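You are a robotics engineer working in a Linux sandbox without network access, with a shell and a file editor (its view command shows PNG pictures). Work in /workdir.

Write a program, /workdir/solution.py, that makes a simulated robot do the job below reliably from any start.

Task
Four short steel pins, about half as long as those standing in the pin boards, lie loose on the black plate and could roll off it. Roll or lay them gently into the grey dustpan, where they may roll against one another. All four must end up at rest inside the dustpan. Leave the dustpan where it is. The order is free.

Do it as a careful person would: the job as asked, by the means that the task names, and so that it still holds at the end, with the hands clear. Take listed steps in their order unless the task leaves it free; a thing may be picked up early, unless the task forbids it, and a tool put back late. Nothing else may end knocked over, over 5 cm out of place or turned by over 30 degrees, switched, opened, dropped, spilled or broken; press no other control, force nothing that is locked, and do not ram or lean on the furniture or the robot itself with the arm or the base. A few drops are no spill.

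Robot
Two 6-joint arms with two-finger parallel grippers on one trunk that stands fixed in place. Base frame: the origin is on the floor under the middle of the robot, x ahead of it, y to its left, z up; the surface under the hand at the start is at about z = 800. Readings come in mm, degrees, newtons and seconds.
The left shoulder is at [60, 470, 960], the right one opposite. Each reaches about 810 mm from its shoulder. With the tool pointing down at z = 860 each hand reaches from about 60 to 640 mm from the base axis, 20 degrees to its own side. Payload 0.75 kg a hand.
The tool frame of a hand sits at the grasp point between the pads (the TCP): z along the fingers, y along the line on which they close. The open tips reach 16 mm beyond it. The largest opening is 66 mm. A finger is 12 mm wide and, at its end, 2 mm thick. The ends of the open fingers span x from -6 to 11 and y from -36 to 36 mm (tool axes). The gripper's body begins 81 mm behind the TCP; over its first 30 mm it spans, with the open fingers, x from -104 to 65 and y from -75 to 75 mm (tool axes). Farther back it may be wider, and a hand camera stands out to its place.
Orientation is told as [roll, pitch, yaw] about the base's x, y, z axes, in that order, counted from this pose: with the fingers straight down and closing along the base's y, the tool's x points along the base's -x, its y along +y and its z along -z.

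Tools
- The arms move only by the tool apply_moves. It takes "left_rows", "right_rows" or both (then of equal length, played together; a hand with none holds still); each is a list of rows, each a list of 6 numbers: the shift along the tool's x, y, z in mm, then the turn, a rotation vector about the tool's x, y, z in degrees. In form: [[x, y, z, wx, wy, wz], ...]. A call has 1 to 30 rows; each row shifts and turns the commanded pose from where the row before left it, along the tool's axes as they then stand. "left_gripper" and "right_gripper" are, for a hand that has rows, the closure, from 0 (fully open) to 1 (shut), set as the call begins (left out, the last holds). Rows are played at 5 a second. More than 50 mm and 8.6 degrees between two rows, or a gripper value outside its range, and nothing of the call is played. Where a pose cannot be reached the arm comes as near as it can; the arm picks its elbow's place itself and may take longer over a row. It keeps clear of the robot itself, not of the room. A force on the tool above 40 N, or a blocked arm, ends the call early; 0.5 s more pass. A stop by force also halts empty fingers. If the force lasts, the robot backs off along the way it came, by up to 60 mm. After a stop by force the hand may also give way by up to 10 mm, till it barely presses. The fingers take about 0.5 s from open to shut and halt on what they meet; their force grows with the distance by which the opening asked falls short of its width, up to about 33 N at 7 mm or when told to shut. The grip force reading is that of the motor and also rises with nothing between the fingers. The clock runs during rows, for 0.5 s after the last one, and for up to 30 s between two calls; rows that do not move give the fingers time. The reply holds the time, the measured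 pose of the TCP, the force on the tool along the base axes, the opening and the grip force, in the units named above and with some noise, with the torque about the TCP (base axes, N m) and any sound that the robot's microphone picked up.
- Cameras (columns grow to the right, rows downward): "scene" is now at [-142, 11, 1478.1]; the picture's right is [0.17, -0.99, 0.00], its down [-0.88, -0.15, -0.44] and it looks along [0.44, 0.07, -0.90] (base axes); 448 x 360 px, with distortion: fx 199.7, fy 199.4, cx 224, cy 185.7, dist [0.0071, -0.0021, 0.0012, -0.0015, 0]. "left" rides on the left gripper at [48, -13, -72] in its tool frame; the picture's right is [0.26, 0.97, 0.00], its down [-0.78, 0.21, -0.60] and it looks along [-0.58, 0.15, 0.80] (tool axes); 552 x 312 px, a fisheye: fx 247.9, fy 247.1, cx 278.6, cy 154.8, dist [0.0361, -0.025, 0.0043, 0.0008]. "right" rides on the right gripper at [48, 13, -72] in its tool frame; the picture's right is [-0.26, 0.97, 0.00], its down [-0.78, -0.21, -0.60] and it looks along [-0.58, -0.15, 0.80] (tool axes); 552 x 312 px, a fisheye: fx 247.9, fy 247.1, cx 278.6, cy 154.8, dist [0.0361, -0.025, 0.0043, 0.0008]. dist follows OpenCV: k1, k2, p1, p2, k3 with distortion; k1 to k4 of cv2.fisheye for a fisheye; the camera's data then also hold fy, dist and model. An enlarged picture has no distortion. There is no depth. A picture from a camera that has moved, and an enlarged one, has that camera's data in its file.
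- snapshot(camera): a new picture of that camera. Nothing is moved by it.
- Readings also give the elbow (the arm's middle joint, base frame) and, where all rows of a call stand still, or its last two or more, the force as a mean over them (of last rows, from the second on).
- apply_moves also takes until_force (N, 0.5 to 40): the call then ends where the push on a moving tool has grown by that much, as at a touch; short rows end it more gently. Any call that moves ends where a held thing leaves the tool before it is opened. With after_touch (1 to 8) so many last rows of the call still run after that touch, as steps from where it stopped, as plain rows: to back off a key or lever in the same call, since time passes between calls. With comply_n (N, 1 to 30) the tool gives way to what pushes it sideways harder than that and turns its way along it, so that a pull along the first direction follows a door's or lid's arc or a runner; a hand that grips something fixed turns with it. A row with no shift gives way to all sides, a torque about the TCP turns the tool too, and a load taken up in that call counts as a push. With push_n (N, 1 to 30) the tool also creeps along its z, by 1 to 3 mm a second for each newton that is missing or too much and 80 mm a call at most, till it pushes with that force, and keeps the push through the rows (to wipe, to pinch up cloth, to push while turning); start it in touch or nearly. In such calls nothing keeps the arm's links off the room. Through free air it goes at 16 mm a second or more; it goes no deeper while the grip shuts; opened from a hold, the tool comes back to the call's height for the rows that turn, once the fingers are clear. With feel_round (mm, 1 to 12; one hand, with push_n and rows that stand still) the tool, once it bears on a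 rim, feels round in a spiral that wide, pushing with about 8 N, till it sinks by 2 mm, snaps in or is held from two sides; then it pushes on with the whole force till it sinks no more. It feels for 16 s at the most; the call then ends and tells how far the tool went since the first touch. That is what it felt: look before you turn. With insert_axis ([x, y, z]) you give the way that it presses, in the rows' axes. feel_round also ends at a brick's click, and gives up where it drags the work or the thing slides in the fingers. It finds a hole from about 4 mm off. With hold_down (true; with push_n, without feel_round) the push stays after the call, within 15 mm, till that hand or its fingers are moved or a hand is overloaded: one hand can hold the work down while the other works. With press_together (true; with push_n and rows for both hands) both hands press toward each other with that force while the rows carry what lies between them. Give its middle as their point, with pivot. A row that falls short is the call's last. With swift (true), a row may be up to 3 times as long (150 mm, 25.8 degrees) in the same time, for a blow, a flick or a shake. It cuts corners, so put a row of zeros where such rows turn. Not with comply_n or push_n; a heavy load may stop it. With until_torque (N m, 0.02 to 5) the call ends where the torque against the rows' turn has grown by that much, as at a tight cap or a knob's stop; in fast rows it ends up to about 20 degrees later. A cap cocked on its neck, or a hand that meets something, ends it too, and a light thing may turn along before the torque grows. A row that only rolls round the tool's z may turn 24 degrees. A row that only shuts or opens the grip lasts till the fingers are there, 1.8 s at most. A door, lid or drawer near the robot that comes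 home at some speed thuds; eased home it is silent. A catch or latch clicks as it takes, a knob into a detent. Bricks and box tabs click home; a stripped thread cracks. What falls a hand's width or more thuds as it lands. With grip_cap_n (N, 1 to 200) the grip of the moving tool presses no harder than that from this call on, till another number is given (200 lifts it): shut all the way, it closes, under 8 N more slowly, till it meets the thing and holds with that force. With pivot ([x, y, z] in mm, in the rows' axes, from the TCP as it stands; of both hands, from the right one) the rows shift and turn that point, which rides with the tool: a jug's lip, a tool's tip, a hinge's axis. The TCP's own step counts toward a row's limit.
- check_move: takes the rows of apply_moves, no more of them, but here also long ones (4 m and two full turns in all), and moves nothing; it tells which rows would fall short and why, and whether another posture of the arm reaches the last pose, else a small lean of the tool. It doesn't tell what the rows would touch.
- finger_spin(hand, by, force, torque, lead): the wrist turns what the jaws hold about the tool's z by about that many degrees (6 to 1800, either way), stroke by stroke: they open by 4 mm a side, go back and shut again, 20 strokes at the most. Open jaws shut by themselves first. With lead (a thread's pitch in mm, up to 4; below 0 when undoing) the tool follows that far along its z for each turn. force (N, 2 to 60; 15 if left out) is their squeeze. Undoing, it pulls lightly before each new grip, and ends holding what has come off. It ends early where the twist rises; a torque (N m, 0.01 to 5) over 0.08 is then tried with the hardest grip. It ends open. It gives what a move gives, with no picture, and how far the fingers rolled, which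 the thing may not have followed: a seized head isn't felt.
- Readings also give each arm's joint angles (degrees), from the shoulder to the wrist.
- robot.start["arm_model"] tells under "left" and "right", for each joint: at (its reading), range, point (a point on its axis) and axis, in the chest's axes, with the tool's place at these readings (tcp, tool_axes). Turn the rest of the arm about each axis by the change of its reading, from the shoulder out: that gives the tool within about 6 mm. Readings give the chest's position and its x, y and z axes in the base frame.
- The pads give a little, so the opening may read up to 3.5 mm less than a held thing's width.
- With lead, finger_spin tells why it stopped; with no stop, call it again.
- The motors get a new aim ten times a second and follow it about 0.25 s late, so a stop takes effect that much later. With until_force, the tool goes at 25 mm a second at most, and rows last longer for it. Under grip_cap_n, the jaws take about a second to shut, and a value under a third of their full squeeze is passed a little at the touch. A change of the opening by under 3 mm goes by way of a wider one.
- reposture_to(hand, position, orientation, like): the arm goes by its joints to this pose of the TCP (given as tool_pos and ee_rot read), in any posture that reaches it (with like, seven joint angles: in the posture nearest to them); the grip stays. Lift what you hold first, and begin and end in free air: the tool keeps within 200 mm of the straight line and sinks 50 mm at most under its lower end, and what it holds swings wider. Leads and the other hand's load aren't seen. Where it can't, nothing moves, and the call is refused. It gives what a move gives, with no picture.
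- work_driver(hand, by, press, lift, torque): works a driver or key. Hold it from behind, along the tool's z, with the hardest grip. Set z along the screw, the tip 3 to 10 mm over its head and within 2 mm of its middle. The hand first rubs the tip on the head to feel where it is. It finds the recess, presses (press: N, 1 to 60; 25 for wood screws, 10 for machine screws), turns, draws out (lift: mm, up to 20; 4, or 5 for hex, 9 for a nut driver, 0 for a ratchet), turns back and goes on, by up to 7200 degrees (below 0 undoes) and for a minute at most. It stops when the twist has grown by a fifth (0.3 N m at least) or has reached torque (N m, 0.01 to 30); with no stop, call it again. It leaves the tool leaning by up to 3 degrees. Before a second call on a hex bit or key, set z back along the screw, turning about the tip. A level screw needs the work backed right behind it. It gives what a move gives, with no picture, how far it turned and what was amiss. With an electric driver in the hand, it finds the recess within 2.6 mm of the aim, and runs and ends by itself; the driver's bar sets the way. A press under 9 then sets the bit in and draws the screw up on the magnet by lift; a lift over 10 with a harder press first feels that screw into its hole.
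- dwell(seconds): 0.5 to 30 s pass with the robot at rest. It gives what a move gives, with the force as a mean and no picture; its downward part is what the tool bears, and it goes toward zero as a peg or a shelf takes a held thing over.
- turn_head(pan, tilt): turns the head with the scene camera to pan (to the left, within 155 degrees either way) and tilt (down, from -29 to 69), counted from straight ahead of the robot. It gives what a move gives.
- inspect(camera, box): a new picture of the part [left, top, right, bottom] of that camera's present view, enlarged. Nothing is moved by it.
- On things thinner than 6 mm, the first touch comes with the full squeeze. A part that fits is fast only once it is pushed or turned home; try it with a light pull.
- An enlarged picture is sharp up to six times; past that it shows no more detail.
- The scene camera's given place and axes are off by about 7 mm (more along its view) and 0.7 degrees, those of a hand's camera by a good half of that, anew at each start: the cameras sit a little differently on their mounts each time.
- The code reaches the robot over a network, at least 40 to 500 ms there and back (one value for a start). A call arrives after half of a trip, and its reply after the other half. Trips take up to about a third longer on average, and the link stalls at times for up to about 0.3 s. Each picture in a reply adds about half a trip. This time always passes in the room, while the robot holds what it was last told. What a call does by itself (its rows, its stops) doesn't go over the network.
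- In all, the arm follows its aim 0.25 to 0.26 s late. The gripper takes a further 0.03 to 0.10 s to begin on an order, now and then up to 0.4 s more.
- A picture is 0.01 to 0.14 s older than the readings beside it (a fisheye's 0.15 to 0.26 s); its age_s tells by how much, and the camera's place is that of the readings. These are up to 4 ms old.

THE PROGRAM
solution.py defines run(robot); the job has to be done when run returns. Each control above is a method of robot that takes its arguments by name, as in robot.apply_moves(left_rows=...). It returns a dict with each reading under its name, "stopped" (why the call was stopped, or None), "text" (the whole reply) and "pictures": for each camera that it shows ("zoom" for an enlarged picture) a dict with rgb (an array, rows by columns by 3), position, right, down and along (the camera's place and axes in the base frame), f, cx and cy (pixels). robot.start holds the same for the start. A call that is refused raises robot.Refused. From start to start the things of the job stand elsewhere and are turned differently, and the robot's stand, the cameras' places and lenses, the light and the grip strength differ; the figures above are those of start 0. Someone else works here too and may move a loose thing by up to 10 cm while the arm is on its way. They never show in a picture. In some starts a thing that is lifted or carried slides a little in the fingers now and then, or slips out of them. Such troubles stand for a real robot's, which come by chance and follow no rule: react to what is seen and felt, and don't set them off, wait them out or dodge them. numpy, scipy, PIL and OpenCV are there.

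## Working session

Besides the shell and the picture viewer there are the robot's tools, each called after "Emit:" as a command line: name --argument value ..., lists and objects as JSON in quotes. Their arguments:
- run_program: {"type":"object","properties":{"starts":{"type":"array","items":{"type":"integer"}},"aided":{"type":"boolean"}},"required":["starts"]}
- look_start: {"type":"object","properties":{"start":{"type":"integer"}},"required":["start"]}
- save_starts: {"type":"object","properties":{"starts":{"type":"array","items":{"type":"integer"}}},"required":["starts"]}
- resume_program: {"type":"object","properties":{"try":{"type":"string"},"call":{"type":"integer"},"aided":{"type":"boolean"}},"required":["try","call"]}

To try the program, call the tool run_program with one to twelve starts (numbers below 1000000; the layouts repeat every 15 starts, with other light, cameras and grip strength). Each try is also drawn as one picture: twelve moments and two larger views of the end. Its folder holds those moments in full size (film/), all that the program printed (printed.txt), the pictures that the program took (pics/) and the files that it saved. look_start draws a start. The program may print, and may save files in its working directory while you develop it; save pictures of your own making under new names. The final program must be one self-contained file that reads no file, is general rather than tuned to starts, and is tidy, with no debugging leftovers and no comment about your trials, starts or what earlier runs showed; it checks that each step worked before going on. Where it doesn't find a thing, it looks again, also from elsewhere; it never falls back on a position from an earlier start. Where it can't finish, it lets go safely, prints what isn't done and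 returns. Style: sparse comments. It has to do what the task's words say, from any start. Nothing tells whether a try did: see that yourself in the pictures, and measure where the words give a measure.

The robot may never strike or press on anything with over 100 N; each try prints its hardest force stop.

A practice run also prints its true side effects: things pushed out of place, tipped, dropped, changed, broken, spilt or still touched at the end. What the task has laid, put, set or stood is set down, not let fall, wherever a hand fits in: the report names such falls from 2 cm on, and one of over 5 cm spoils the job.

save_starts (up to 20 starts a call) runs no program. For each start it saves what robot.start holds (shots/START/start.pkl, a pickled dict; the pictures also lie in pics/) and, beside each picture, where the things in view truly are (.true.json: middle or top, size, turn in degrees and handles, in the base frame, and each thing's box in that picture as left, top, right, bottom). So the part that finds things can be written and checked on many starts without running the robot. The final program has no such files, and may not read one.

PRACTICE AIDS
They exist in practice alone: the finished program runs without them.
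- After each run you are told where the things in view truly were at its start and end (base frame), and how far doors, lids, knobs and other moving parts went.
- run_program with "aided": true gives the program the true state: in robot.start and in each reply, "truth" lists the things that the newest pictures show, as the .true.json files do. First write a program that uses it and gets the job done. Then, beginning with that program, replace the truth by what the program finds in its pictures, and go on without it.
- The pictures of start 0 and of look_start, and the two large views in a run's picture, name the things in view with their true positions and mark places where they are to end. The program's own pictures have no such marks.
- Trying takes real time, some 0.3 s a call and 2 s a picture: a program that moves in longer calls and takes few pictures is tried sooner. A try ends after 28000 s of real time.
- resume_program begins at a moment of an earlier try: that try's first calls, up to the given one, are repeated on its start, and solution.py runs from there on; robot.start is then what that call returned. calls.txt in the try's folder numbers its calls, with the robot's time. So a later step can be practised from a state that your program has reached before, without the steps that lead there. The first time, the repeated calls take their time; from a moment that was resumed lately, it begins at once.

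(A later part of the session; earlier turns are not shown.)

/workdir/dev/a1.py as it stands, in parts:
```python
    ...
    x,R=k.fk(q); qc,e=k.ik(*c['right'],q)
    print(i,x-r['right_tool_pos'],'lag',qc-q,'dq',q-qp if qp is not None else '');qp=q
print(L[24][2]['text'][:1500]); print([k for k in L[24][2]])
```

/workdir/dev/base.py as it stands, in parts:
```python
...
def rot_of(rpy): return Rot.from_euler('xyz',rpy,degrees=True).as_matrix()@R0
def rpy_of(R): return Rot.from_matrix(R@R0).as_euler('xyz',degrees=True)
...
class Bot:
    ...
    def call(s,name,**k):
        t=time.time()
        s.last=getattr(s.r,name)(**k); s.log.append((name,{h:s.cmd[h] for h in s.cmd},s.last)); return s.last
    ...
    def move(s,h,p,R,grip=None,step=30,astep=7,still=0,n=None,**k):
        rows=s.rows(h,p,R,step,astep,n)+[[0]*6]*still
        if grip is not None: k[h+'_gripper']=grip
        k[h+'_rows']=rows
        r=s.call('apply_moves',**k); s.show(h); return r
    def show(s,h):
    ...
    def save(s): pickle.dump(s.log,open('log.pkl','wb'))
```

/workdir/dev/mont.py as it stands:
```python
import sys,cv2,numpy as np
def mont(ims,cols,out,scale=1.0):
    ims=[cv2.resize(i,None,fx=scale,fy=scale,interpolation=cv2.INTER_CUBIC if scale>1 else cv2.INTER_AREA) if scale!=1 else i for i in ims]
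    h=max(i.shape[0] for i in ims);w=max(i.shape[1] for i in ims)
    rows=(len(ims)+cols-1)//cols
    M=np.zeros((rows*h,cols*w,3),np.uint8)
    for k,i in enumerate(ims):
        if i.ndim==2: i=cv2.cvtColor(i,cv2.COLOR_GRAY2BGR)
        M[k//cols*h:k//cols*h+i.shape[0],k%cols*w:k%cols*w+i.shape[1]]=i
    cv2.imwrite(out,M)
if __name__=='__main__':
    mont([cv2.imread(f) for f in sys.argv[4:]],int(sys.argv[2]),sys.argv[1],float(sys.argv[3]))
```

```bash
cd /workdir/runs/005_start4; sed -e "s/'name': 'short locating pin', //; s/'size': \[22.0, 22.0, 169.0\], //; s/ q \[.*\] None//" printed.txt | cut -c1-200; python3 ../../dev/mont.py ../../dev/m1.png 4 0.85 $(ls pics/*.png | tail -n +4)
```

```text
2 t=3.9 right cmd [ 200. -330. 1080.] [0. 0. 0.] got [203.0, -327.4, 1080.5] [0.5, -0.1, -0.2] F [6.3, 8.5, 5.2] T [0.24, -0.34, -0.06] w 66.0 0.0
3 t=6.4 left cmd [300. 300. 900.] [0. 0. 0.] got [301.8, 296.9, 906.7] [-0.7, -0.6, 0.1] F [0.3, -1.5, 7.2] T [0.24, 0.16, -0.02] w 66.0 0.0
4 t=7.4 left cmd [300. 300. 870.] [0. 0. 0.] got [302.0, 297.6, 876.8] [-0.7, -0.6, 0.2] F [2.3, -0.5, 6.4] T [0.22, 0.16, -0.09] w 66.0 0.0
{'centre': [306.0, 300.0, 811.0], 'yaw': -90.0, 'tilt': 90, 'foot_top_z': [800.0, 822.0]}
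5 t=8.3 left cmd [300. 300. 870.] [0. 0. 0.] got [302.1, 297.5, 875.8] [-0.7, -0.6, 0.2] F [1.5, -1.2, 7.3] T [0.27, 0.25, -0.1] w 66.0 0.1
7 t=10.0 left cmd [300. 300. 850.] [0. 0. 0.] got [302.3, 297.3, 855.3] [-0.7, -0.6, 0.2] F [3.0, -2.0, 8.0] T [0.3, 0.26, -0.09] w 66.0 0.0
8 t=12.5 left cmd [297.7 302.7 813.7] [0. 0. 0.] got [301.3, 298.3, 819.4] [-0.8, -0.7, 0.2] F [0.8, -2.2, 9.9] T [0.11, 0.33, -0.06] w 65.9 0.0
10 t=19.5 left cmd [297.7 302.7 813.7] [0. 0. 0.] got [302.0, 296.5, 819.9] [-1.4, -1.0, -0.7] F [3.6, -3.6, 14.4] T [-0.04, 0.53, -0.27] w 24.2 33.5
{'centre': [307.0, 293.0, 812.0], 'yaw': -91.0, 'tilt': 89, 'foot_top_z': [798.0, 826.0]}
12 t=22.2 left cmd [300. 300. 860.] [0. 0. 0.] got [294.8, 302.6, 849.8] [0.8, 1.6, -0.2] F [0.0, 1.0, -15.1] T [-0.12, -0.19, 0.01] w 24.1 33.3
{'centre': [300.0, 299.0, 842.0], 'yaw': -90.0, 'tilt': 88, 'foot_top_z': [826.0, 858.0]}
13 t=24.1 left cmd [300. 300. 910.] [0. 0. 0.] got [295.6, 302.5, 899.3] [1.0, 1.8, -0.1] F [0.0, -0.2, -15.8] T [0.06, -0.08, 0.02] w 24.5 33.2
{'centre': [301.0, 300.0, 893.0], 'yaw': -89.0, 'tilt': 86, 'foot_top_z': [874.0, 911.0]}
15 t=28.2 left cmd [391. 175. 910.] [  0.   0. -88.] got [399.1, 179.5, 912.9] [0.5, -0.9, -82.6] F [-5.7, 10.0, -3.8] T [-0.59, -0.43, 1.23] w 34.3 33.2
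   t 28.2 pan [350.0, 43.0, 848.0] 131.0 []
17 t=30.3 left cmd [391. 175. 870.] [  0.   0. -88.] got [406.5, 180.7, 880.0] [1.7, -1.1, -83.4] F [16.2, -1.5, 5.5] T [0.01, 0.27, 1.02] w 34.7 33.0
18 t=33.0 left cmd [375.5 169.4 830. ] [  0.   0. -88.] got [400.1, 183.2, 839.5] [2.3, -0.7, -84.0] F [20.7, 4.4, 5.3] T [0.24, 0.11, 0.7] w 28.7 33.0
   t 33.0 pan [343.0, 12.0, 817.0] 119.0 []
19 t=34.8 left cmd [375.5 169.4 820. ] [  0.   0. -88.] got [398.8, 181.4, 831.5] [2.4, -0.8, -84.3] F [20.0, 3.3, 7.6] T [0.25, 0.05, 0.61] w 28.6 33.0
   t 34.8 pan [341.0, 10.0, 818.0] 119.0 []
20 t=36.1 left cmd [375.5 169.4 816. ] [  0.   0. -88.] got [399.4, 180.8, 828.4] [2.5, -0.9, -84.3] F [18.3, 5.5, 7.8] T [0.18, 0.07, 0.66] w 28.8 32.9
   t 36.1 pan [341.0, 9.0, 818.0] 119.0 []
21 t=37.5 left cmd [375.5 169.4 812. ] [  0.   0. -88.] got [399.3, 180.8, 824.3] [2.5, -0.9, -84.3] F [18.9, 3.0, 7.8] T [0.15, 0.16, 0.7] w 28.5 32.8
   t 37.5 pan [340.0, 8.0, 818.0] 118.0 []
22 t=38.8 left cmd [375.5 169.4 808. ] [  0.   0. -88.] got [399.6, 181.0, 821.0] [2.5, -0.9, -84.4] F [19.8, 5.4, 8.1] T [0.07, 0.27, 0.75] w 27.9 33.0
   t 38.8 pan [339.0, 7.0, 818.0] 118.0 []
25 t=41.2 left cmd [375.5 169.4 808. ] [  0.   0. -88.] got [399.3, 181.1, 819.9] [2.5, -0.8, -85.3] F [19.6, 3.8, 10.5] T [0.37, -0.06, 0.38] w 29.4 13.0
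   t 41.2 pan [340.0, 6.0, 818.0] 118.0 []
26 t=43.1 left cmd [375.5 169.4 808. ] [  0.   0. -88.] got [395.3, 178.1, 820.2] [2.2, -0.8, -86.2] F [13.9, 6.6, 8.2] T [-0.14, -0.1, 0.31] w 41.1 6.3
   t 43.1 pan [340.0, 4.0, 818.0] 117.0 []
   t 46.2 pan [340.0, 4.0, 818.0] 117.0 []
29 t=49.0 left cmd [391. 175. 900.] [  0.   0. -88.] got [387.2, 177.6, 885.2] [-1.4, 1.4, -88.2] F [-2.4, -0.3, -9.2] T [-0.17, -0.32, -0.03] w 39.1 0.1
   t 49.0 pan [343.0, -1.0, 805.0] 118.0 []
   t 55.1 pan [343.0, -1.0, 805.0] 118.0 []
32 t=58.5 left cmd [300. 380. 900.] [0. 0. 0.] got [300.5, 377.6, 897.0] [-0.4, 0.8, -0.5] F [12.9, -6.5, -1.0] T [0.24, 0.32, -0.11] w 65.9 0.0
33 t=59.4 left cmd [300. 380. 870.] [0. 0. 0.] got [301.8, 377.3, 875.7] [-0.9, -0.7, -0.2] F [1.0, -1.1, 6.9] T [0.11, 0.25, -0.01] w 65.9 0.1
{'centre': [306.0, 380.0, 811.0], 'yaw': -90.0, 'tilt': 90, 'foot_top_z': [800.0, 822.0]}
34 t=60.5 left cmd [312. 380. 870.] [0. 0. 0.] got [307.9, 379.2, 870.9] [-0.6, 0.0, 0.0] F [-11.4, 2.2, -0.4] T [0.01, 0.04, 0.05] w 65.9 0.1
36 t=62.1 left cmd [312. 380. 850.] [0. 0. 0.] got [314.0, 378.0, 855.0] [-0.8, -0.7, 0.0] F [1.9, -2.7, 6.9] T [0.12, 0.35, 0.01] w 65.9 0.1
37 t=64.7 left cmd [310. 382. 814.] [0. 0. 0.] got [313.5, 378.6, 818.6] [-0.8, -0.7, -0.1] F [2.5, 0.1, 7.7] T [0.17, 0.35, -0.09] w 65.9 0.1
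39 t=67.2 left cmd [310. 382. 814.] [0. 0. 0.] got [312.7, 378.8, 817.6] [-0.7, -0.5, -0.1] F [-0.2, -0.3, 5.8] T [0.03, -0.02, -0.02] w 20.9 33.1
{'centre': [305.0, 376.0, 811.0], 'yaw': -89.0, 'tilt': 90, 'foot_top_z': [797.0, 825.0]}
41 t=69.8 left cmd [312. 380. 860.] [0. 0. 0.] got [306.9, 380.4, 852.6] [0.0, 1.7, 0.0] F [-0.1, 0.6, -13.7] T [-0.2, -0.36, 0.04] w 20.9 33.1
{'centre': [299.0, 377.0, 846.0], 'yaw': -90.0, 'tilt': 89, 'foot_top_z': [830.0, 862.0]}
42 t=71.8 left cmd [312. 380. 910.] [0. 0. 0.] got [308.1, 379.9, 901.9] [-0.1, 1.7, -0.1] F [0.3, -0.7, -12.9] T [-0.24, -0.34, 0.02] w 20.9 33.1
{'centre': [300.0, 377.0, 896.0], 'yaw': -90.0, 'tilt': 89, 'foot_top_z': [880.0, 912.0]}
44 t=77.7 left cmd [333.6  16.7 910. ] [   0.    0. -152.] got [334.7, 19.2, 910.9] [0.0, 0.1, -151.7] F [-13.0, 21.9, -5.7] T [-0.26, -0.26, 0.01] w 20.9 33.0
   t 77.7 pan [343.0, -1.0, 805.0] 118.0 [(17, -4, 904.0, 119.0, 89)]
46 t=79.8 left cmd [333.6  16.7 870. ] [   0.    0. -152.] got [336.4, 16.4, 875.1] [0.6, 0.1, -151.9] F [1.9, -3.7, 6.2] T [0.4, 0.1, 0.0] w 20.9 32.7
47 t=82.1 left cmd [330.8  16.9 834.9] [   0.    0. -152.] got [334.9, 17.2, 839.8] [0.5, 0.1, -152.0] F [4.2, -3.7, 4.7] T [0.39, 0.13, -0.04] w 20.9 33.0
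   t 82.1 pan [343.0, -1.0, 805.0] 118.0 [(15, -4, 833.0, 118.0, 89)]
48 t=83.8 left cmd [330.8  16.9 824.9] [   0.    0. -152.] got [334.0, 17.6, 829.6] [0.5, 0.1, -152.0] F [3.1, -1.4, 4.1] T [0.32, 0.11, -0.08] w 20.9 32.4
   t 83.8 pan [343.0, -1.0, 805.0] 118.0 [(16, -3, 823.0, 118.0, 89)]
49 t=85.2 left cmd [330.8  16.9 820.9] [   0.    0. -152.] got [334.1, 17.1, 826.2] [0.6, 0.1, -152.0] F [2.7, -4.3, 3.8] T [0.37, 0.16, -0.03] w 20.9 33.2
   t 85.2 pan [343.0, -1.0, 805.0] 118.0 [(16, -3, 819.0, 118.0, 89)]
50 t=86.5 left cmd [330.8  16.9 816.9] [   0.    0. -152.] got [334.2, 16.7, 822.3] [0.5, 0.1, -152.0] F [2.5, -2.5, 4.8] T [0.3, 0.26, -0.03] w 20.9 32.7
   t 86.5 pan [343.0, -1.0, 805.0] 118.0 [(16, -3, 816.0, 118.0, 89)]
51 t=87.9 left cmd [330.8  16.9 812.9] [   0.    0. -152.] got [334.2, 16.4, 821.4] [0.8, 0.1, -152.0] F [2.0, -3.0, 9.9] T [0.38, 0.14, 0.04] w 20.9 33.0
   t 87.9 pan [343.0, -1.0, 805.0] 118.0 [(15, -2, 815.0, 119.0, 90)]
54 t=90.9 left cmd [330.8  16.9 812.9] [   0.    0. -152.] got [334.5, 16.4, 821.4] [0.8, 0.2, -152.1] F [-4.7, 7.3, -0.7] T [-0.31, -0.07, -0.02] w 25.9 0.0
   t 90.9 pan [343.0, -1.0, 805.0] 118.0 [(16, -2, 815.0, 119.0, 90)]
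55 t=93.3 left cmd [330.8  16.9 812.9] [   0.    0. -152.] got [334.0, 16.2, 821.4] [0.8, 0.1, -152.2] F [0.2, -0.8, 1.2] T [0.05, -0.06, 0.01] w 40.2 0.1
   t 93.3 pan [343.0, -1.0, 805.0] 118.0 [(16, -2, 815.0, 119.0, 90)]
   t 96.4 pan [343.0, -1.0, 805.0] 118.0 [(16, -2, 815.0, 119.0, 90)]
58 t=98.9 left cmd [333.6  16.7 900. ] [   0.    0. -152.] got [332.4, 20.4, 878.9] [-2.3, 0.0, -152.2] F [-0.7, 2.3, -9.2] T [-0.35, -0.09, 0.0] w 40.2 0.0
   t 98.9 pan [343.0, -1.0, 805.0] 118.0 [(16, -2, 815.0, 119.0, 90)]
   t 105.0 pan [343.0, -1.0, 805.0] 118.0 [(16, -2, 815.0, 119.0, 90)]
61 t=106.2 left cmd [317.2  47.6 900. ] [   0.    0. -152.] got [316.8, 47.4, 886.3] [-1.8, 0.1, -152.2] F [11.9, -19.0, -1.3] T [0.25, 0.24, 0.04] w 0.0 25.7
62 t=107.9 left cmd [317.2  47.6 860. ] [   0.    0. -152.] got [318.4, 45.7, 867.9] [0.6, 0.2, -152.2] F [1.8, -3.8, 5.2] T [0.31, 0.25, 0.06] w 0.0 25.6
63 t=110.6 left cmd [316.   49.4 817.1] [   0.    0. -152.] got [318.5, 46.7, 824.2] [0.6, 0.2, -152.2] F [2.0, -4.7, 5.5] T [0.34, 0.23, 0.05] w 0.0 25.5
   t 110.6 pan [343.0, -1.0, 805.0] 118.0 [(16, -2, 815.0, 119.0, 90)]
64 t=112.4 left cmd [332.4  18.5 817.1] [   0.    0. -152.] got [333.9, 20.9, 820.1] [0.1, 0.2, -152.2] F [-11.4, 20.3, 2.6] T [-0.3, -0.14, 0.0] w 0.0 25.2
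   t 112.4 pan [343.0, -1.0, 805.0] 118.0 [(3, -3, 815.0, 119.0, 90)]
   t 113.6 pan [343.0, -1.0, 805.0] 118.0 [(3, -3, 815.0, 119.0, 90)]
   t 114.8 pan [343.0, -1.0, 805.0] 118.0 [(2, -2, 815.0, 120.0, 90)]
   t 116.0 pan [343.0, -1.0, 805.0] 118.0 [(2, -3, 815.0, 120.0, 90)]
   t 117.3 pan [343.0, -1.0, 805.0] 118.0 [(2, -3, 815.0, 120.0, 90)]
   t 118.5 pan [343.0, -1.0, 805.0] 118.0 [(2, -3, 815.0, 120.0, 90)]
   t 119.7 pan [343.0, -1.0, 805.0] 118.0 [(2, -3, 815.0, 120.0, 90)]
71 t=120.7 left cmd [344.1  -3.6 817.1] [   0.    0. -152.] got [345.7, -0.3, 820.0] [0.0, 0.2, -152.1] F [-11.6, 21.6, 0.7] T [-0.25, -0.15, -0.03] w 0.0 25.1
   t 120.7 pan [343.0, -1.0, 805.0] 118.0 [(-21, -3, 814.0, 120.0, 90)]
   t 121.9 pan [343.0, -1.0, 805.0] 118.0 [(-22, -3, 814.0, 120.0, 90)]
   t 123.1 pan [343.0, -1.0, 805.0] 118.0 [(-22, -3, 814.0, 120.0, 90)]
   t 124.4 pan [343.0, -1.0, 805.0] 118.0 [(-22, -3, 814.0, 120.0, 90)]
   t 125.6 pan [343.0, -1.0, 805.0] 118.0 [(-22, -3, 814.0, 120.0, 90)]
   t 126.8 pan [343.0, -1.0, 805.0] 118.0 [(-22, -3, 814.0, 120.0, 90)]
   t 128.1 pan [343.0, -1.0, 805.0] 118.0 [(-22, -3, 814.0, 120.0, 90)]
78 t=130.6 left cmd [345.3  -5.4 900. ] [   0.    0. -152.] got [344.7, -0.1, 876.8] [-2.6, 0.1, -152.1] F [-0.7, 2.0, -8.5] T [-0.29, -0.15, 0.0] w 0.0 25.6
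   t 130.6 pan [343.0, -1.0, 805.0] 118.0 [(-22, -3, 814.0, 120.0, 90)]
```

View /workdir/dev/m1.png

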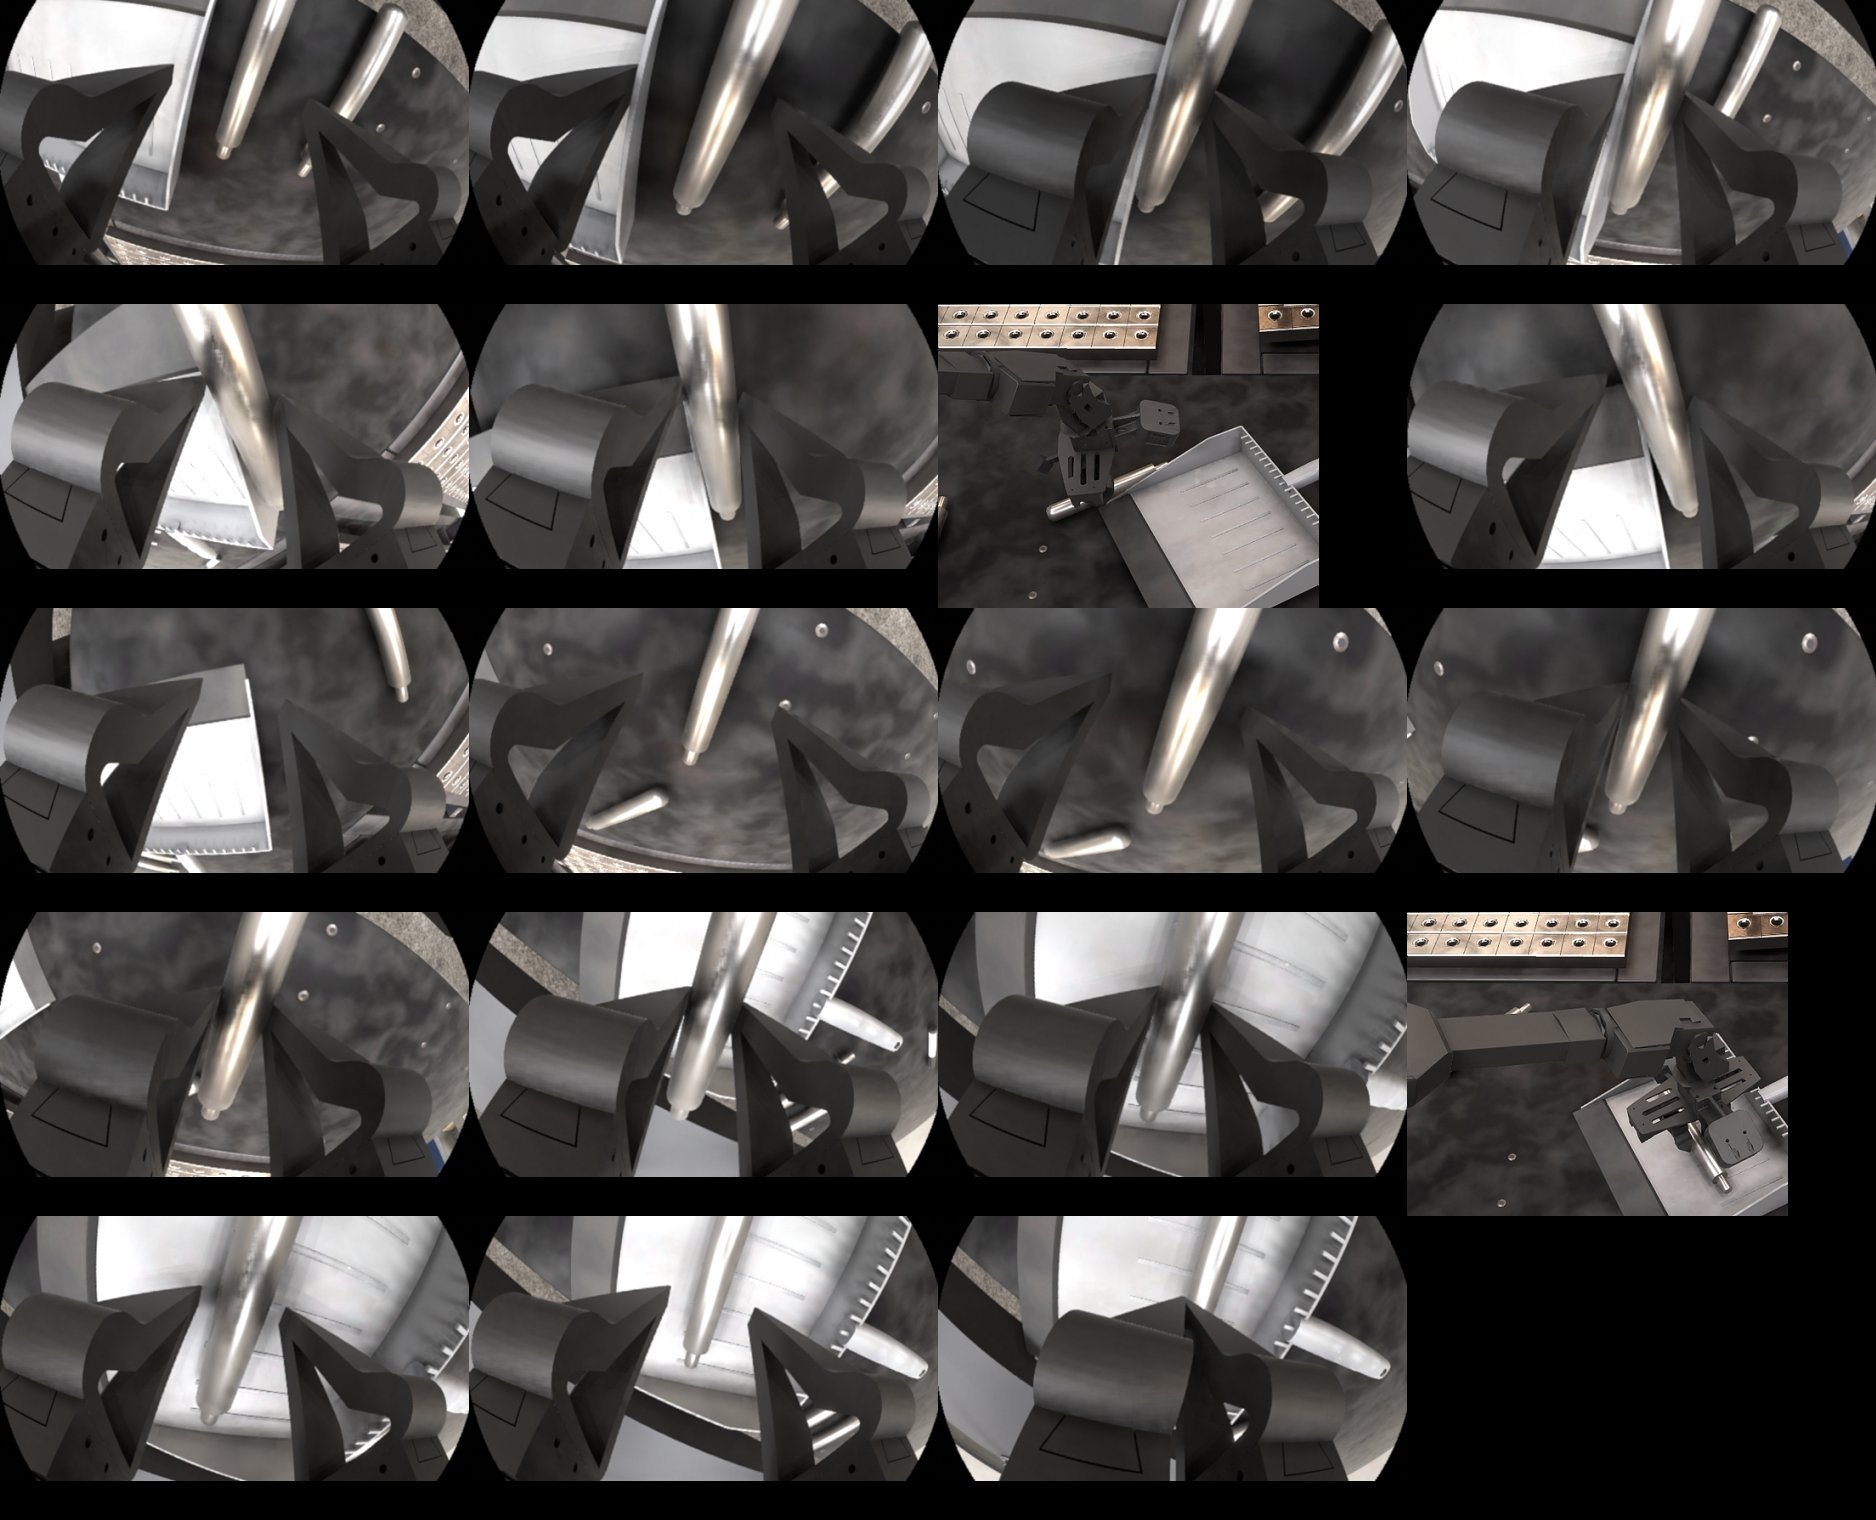

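```bash
cd /workdir; sed -i 's/s.show(h); return r/return r/' dev/base.py; cat > dev/e4.py <<'E'
def proj_scene(pic,P):
    d=np.array(P,float)-pic['position']
    return pic['cx']+pic['f']*(d@pic['right'])/(d@pic['along']),pic['cy']+pic['f']*(d@pic['down'])/(d@pic['along'])
def run(robot):
    b=Bot(robot)
    b.call('turn_head',pan=0,tilt=50)
    D=rot_of([0,0,0])
    b.move('left',[190,430,1060],D)
    sc=b.call('snapshot',camera='scene')['pictures']['scene']
    d=np.array([0.619,0,-0.785]);z=np.array([0,1.,0])
    for x,g in ((-d,0.0),(-d,0.68),(np.cross(d,z),0.68),(np.cross(z,d),0.68)):
        R=np.c_[x,np.cross(z,x),z]
        try:
            b.call('reposture_to',hand='right',position=[200,35,1085],orientation=list(map(float,rpy_of(R))))
        except robot.Refused as e: print(e); continue
        b.call('apply_moves',right_rows=[[0]*6]*4,right_gripper=g)
        u,v=proj_scene(sc,[200,-35,1085])
        b.call('inspect',camera='scene',box=[int(u-50),int(v-40),int(u+50),int(v+40)])
        b.call('snapshot',camera='right')
    b.save()
E
cat dev/base.py dev/e4.py > solution.py
```

```text
(no output)
```

Emit:
run_program --starts '[1]' --aided true

```text
start 1: the program ran to its end; ended at 20 s after 19 calls; force stops 0; side effects: none; picture: runs/006_start1/film.png
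truly, at the start (base frame, mm): short locating pin middle [356.0, 300.0, 811.0], turned -90.0 degrees; dustpan top [420.0, -5.0, 805.0], turned 167.0 degrees; short locating pin middle [355.0, -200.0, 811.0], turned -90.0 degrees; short locating pin middle [356.0, 380.0, 811.0], turned -90.0 degrees; short locating pin middle [355.0, -280.0, 811.0], turned -90.0 degrees; dustpan middle [457.0, -13.0, 832.0], turned 167.0 degrees
truly, at the end (base frame, mm): short locating pin middle [356.0, 300.0, 811.0], turned -90.0 degrees; dustpan top [420.0, -5.0, 805.0], turned 167.0 degrees; short locating pin middle [355.0, -200.0, 811.0], turned -90.0 degrees; short locating pin middle [356.0, 380.0, 811.0], turned -90.0 degrees; short locating pin middle [355.0, -280.0, 811.0], turned -90.0 degrees; dustpan middle [457.0, -13.0, 832.0], turned 167.0 degrees
```

```bash
cd /workdir; cat > dev/a2.py <<'E'
exec(open('dev/base.py').read())
import sys; sys.path.insert(0,'dev'); from mont import mont
L=pickle.load(open('runs/006_start1/log.pkl','rb'))
ims=[]
for n,c,r in L:
    if n=='inspect':
        p=r['pictures']['zoom']; im=(255*(p['rgb'][:,:,::-1]/255.)**0.6).astype(np.uint8); S=2
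        im=cv2.resize(im,None,fx=S,fy=S,interpolation=cv2.INTER_CUBIC)
        R=rot_of(r['right_ee_rot']);t=np.array(r['right_tool_pos'])
        ax=0 if abs(R[:,0]@p['along'])<0.5 else 1
        def pr(P):
            d=R@P+t-p['position'];return tuple(int(S*(v+0.5)) for v in(p['cx']+p['f']*(d@p['right'])/(d@p['along']),p['cy']+p['f']*(d@p['down'])/(d@p['along'])))
        for a in range(-100,101,20):
            for z in range(-160,21,20):
                P=np.zeros(3);P[ax]=a;P[2]=z
                cv2.circle(im,pr(P),2,(0,0,255) if a==0 or z==0 else (0,255,0),-1)
        P=np.zeros(3);P[ax]=60;P[2]=20;cv2.putText(im,'+'+'xy'[ax],pr(P),0,0.7,(0,255,255),2)
        print(r['right_grip_width'],r['right_ee_rot']);ims.append(im)
mont(ims,2,'dev/m1.png')
E
python3 dev/a2.py
```

```text
Traceback (most recent call last):
  File "/workdir/dev/a2.py", line 9, in <module>
    R=rot_of(r['right_ee_rot']);t=np.array(r['right_tool_pos'])
             ~^^^^^^^^^^^^^^^^
KeyError: 'right_ee_rot'
```

View /workdir/dev/m1.png

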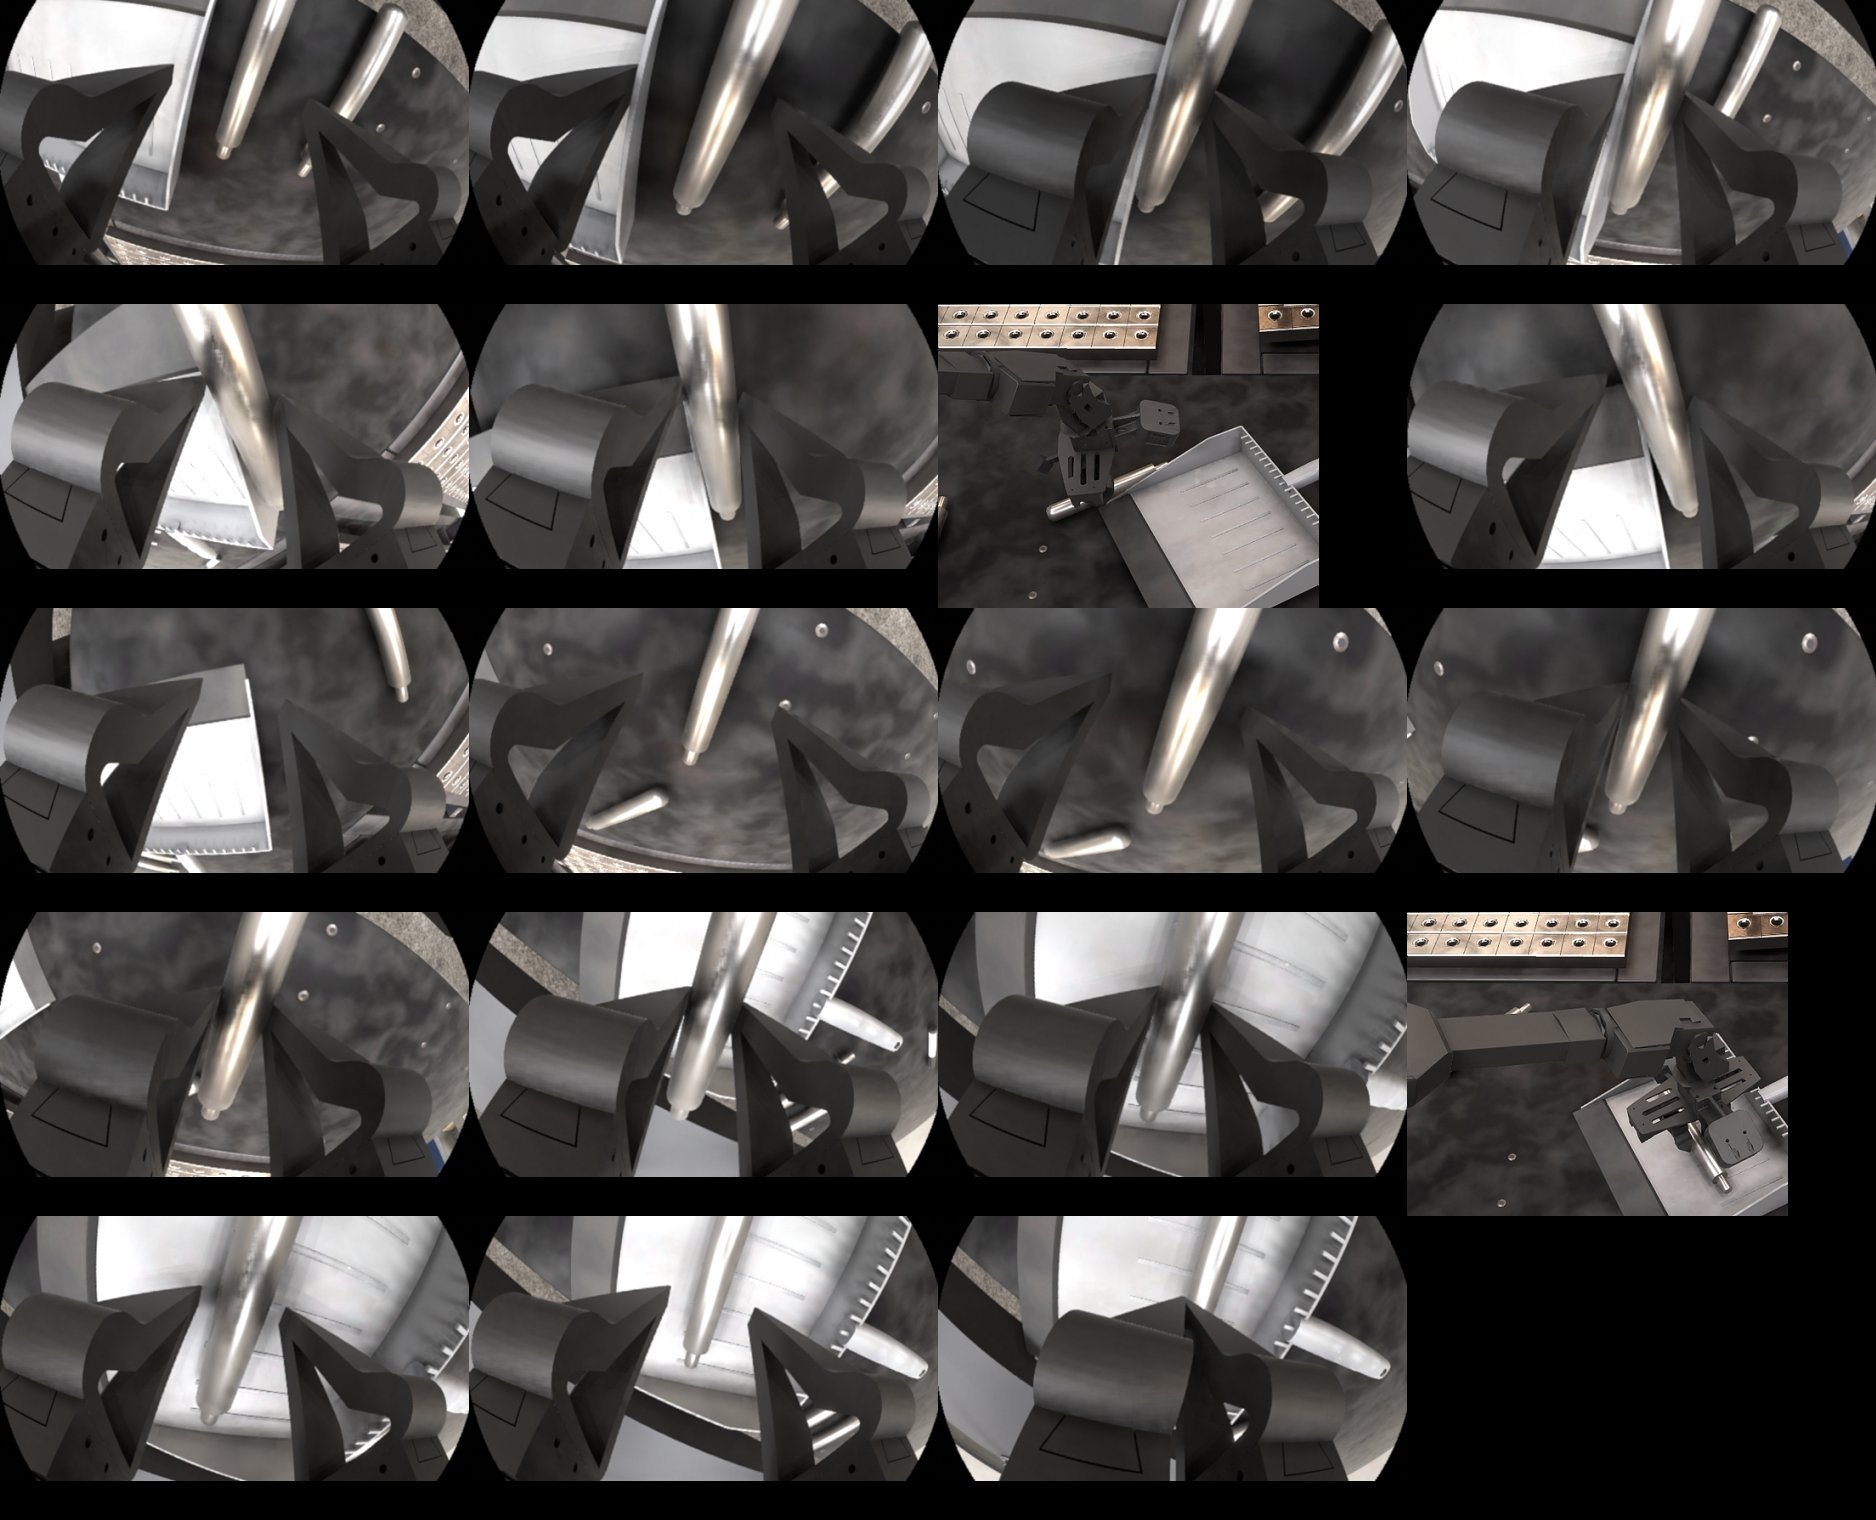

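```bash
cd /workdir; sed -i "s/^for n,c,r in L:/r={}\nfor n,c,r_ in L:\n    r.update(r_)\n    if n=='snapshot': print(list(r_))/" dev/a2.py; python3 dev/a2.py && cp dev/m1.png dev/grip.png
```

```text
['stopped', 'text', 'taken', 'truth', 'pictures']
66.1 [86.7, 52.4, -2.6]
['stopped', 'text', 'taken', 'truth', 'pictures']
21.0 [86.6, 52.3, -2.7]
['stopped', 'text', 'taken', 'truth', 'pictures']
21.0 [-87.4, 37.6, -178.4]
['stopped', 'text', 'taken', 'truth', 'pictures']
21.0 [87.9, -37.1, 1.3]
['stopped', 'text', 'taken', 'truth', 'pictures']
```

View /workdir/dev/grip.png

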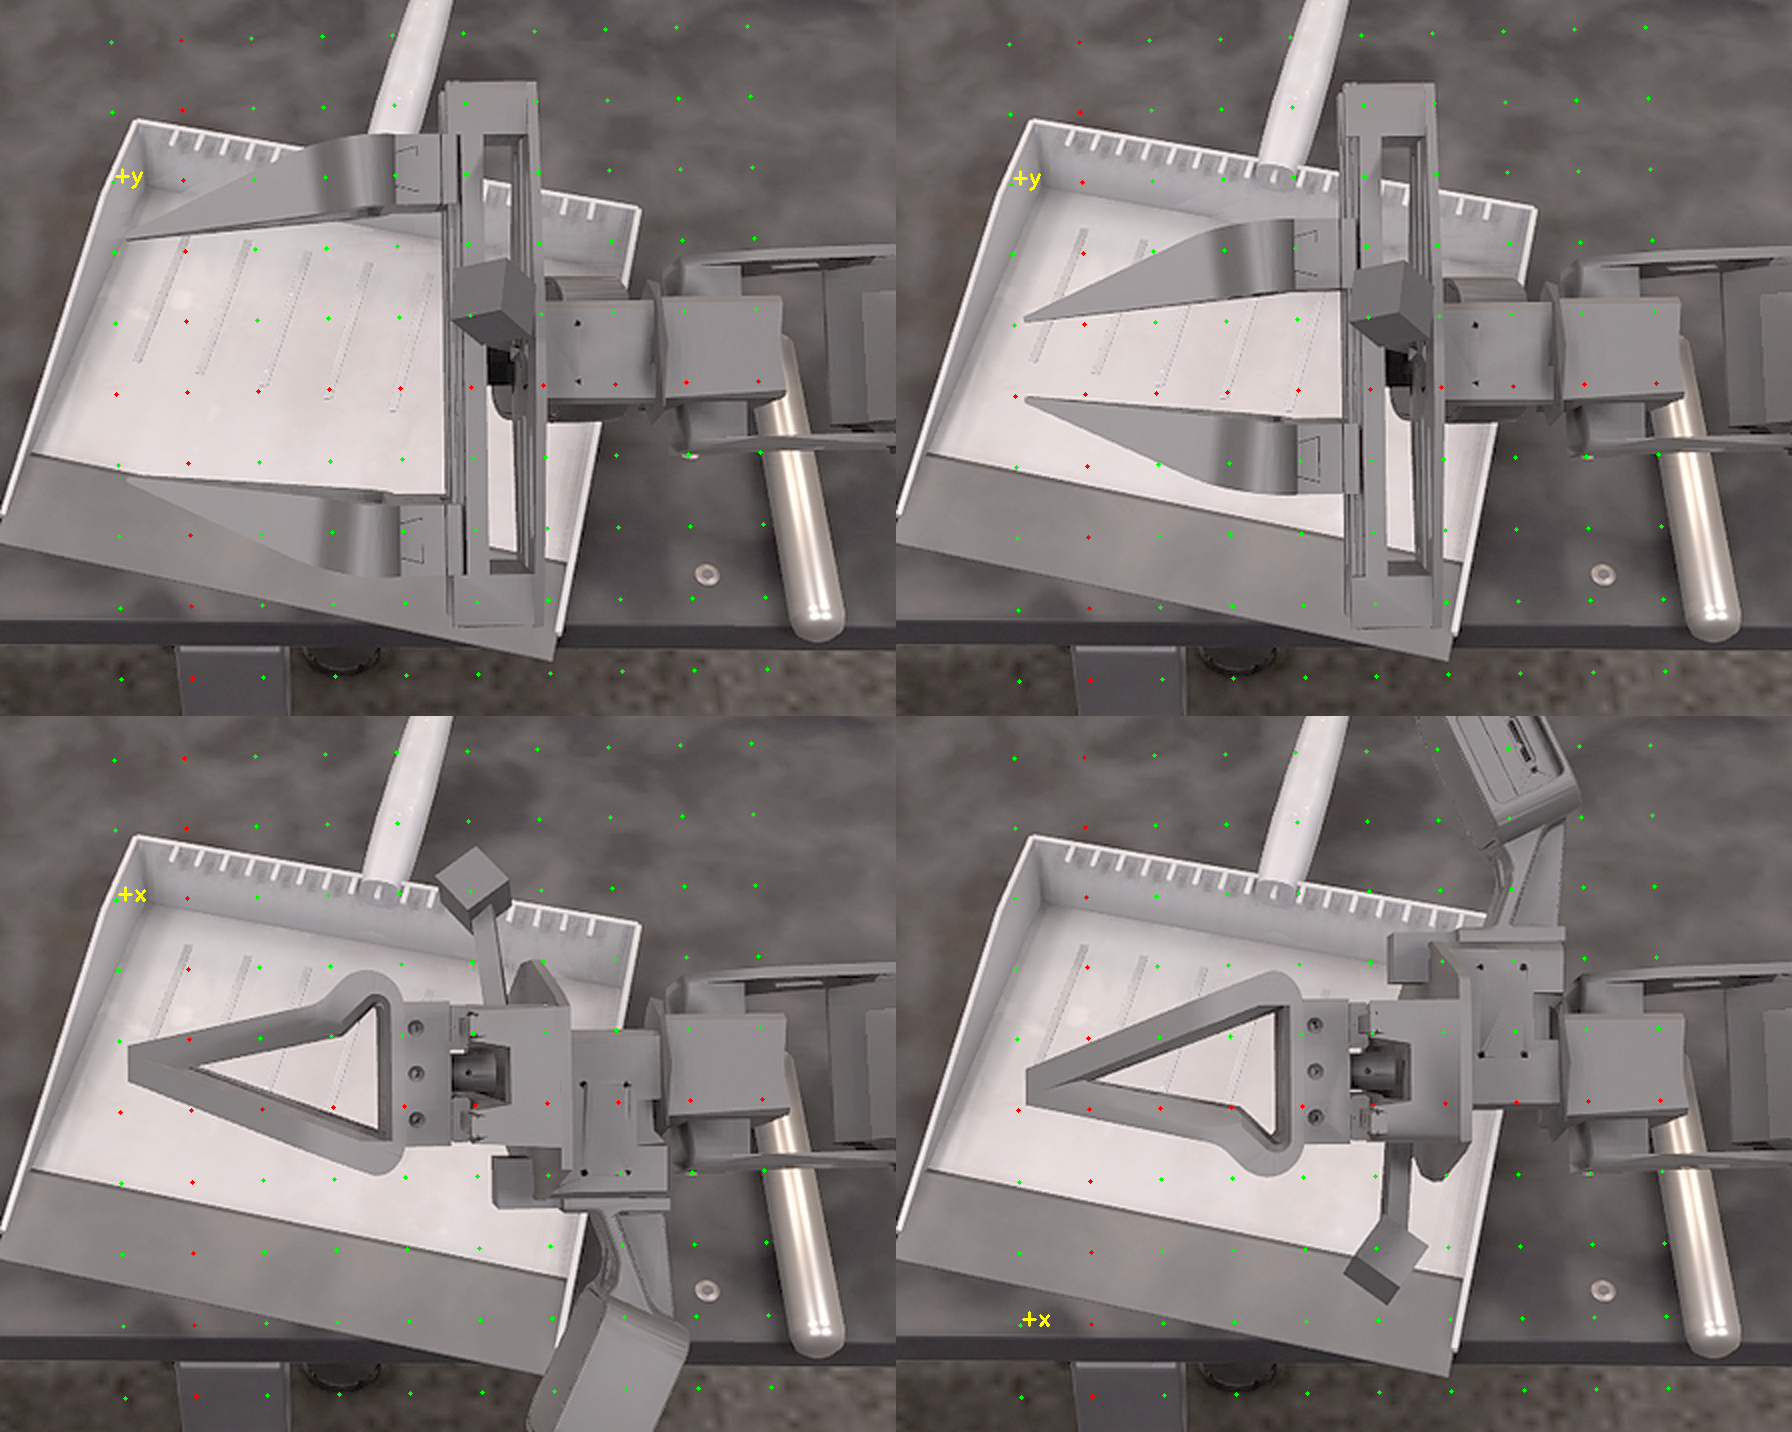

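```bash
cd /workdir; cat > dev/e5.py <<'E'
def proj_scene(pic,P):
    d=np.array(P,float)-pic['position']
    return pic['cx']+pic['f']*(d@pic['right'])/(d@pic['along']),pic['cy']+pic['f']*(d@pic['down'])/(d@pic['along'])
def T(b): return [t for t in b.last['truth'] if t['name'].startswith('short')]
def pan(b): return [t for t in b.last['truth'] if t['name']=='dustpan' and 'top' in t][0]
def run(robot):
    b=Bot(robot)
    P=pan(b);pins=T(b)
    b.call('turn_head',pan=0,tilt=50)
    D=rot_of([0,0,0])
    b.move('left',[190,430,1060],D);b.move('right',[190,-430,1060],D)
    sc=b.call('snapshot',camera='scene')['pictures']['scene']
    def zoom(c,w,h):
        u,v=proj_scene(sc,c); b.call('inspect',camera='scene',box=[int(u-w/2),int(v-h/2),int(u+w/2),int(v+h/2)])
    zoom([430,240,800],160,128);zoom([430,-240,800],160,128);zoom(P['top'],110,88)
    for h,s in(('left',1),('right',-1)):
        c=np.array(P['top'][:2]);d=c-[60,470*s];dist=np.linalg.norm(d);d/=dist;az=np.degrees(np.arctan2(d[1],d[0]))
        pitch=15
        R=rot_of([0,-pitch,az]);p=np.r_[c-d*175*np.tan(np.radians(29+pitch)),980]
        b.move(h,p,R,grip=0.0,still=1);b.call('snapshot',camera=h)
        b.move(h,p,R,grip=0.55,still=2);b.call('snapshot',camera=h)
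        t=min(pins,key=lambda t:np.linalg.norm(np.array(t['centre'][:2])-[350,150*s]))
        q=np.array(t['centre'][:2])-[6,0]
        pitch=[0,20][int(abs(P['yaw']))%2];R=rot_of([0,-pitch,0])
        b.move(h,[q[0]-70,q[1],930],R,grip=0.33,still=1);b.call('snapshot',camera=h)
        b.move(h,[q[0],q[1],900],R,still=1);b.call('snapshot',camera=h)
        if abs(q[1]-c[1])>220:
            b.move(h,[q[0],q[1],850],R,still=1);b.call('snapshot',camera=h)
        b.move(h,[q[0],q[1],930],R)
        y=(P['yaw']+90-az+90)%180-90+az
        R=rot_of([0,-20,y]);p=np.r_[c-d*max(0,dist-590),910]
        b.move(h,p,R,grip=0.68,still=1);b.call('snapshot',camera=h)
        b.move(h,[190,430*s,1060],D)
    b.save()
E
cat dev/base.py dev/e5.py > solution.py
```

```text
(no output)
```

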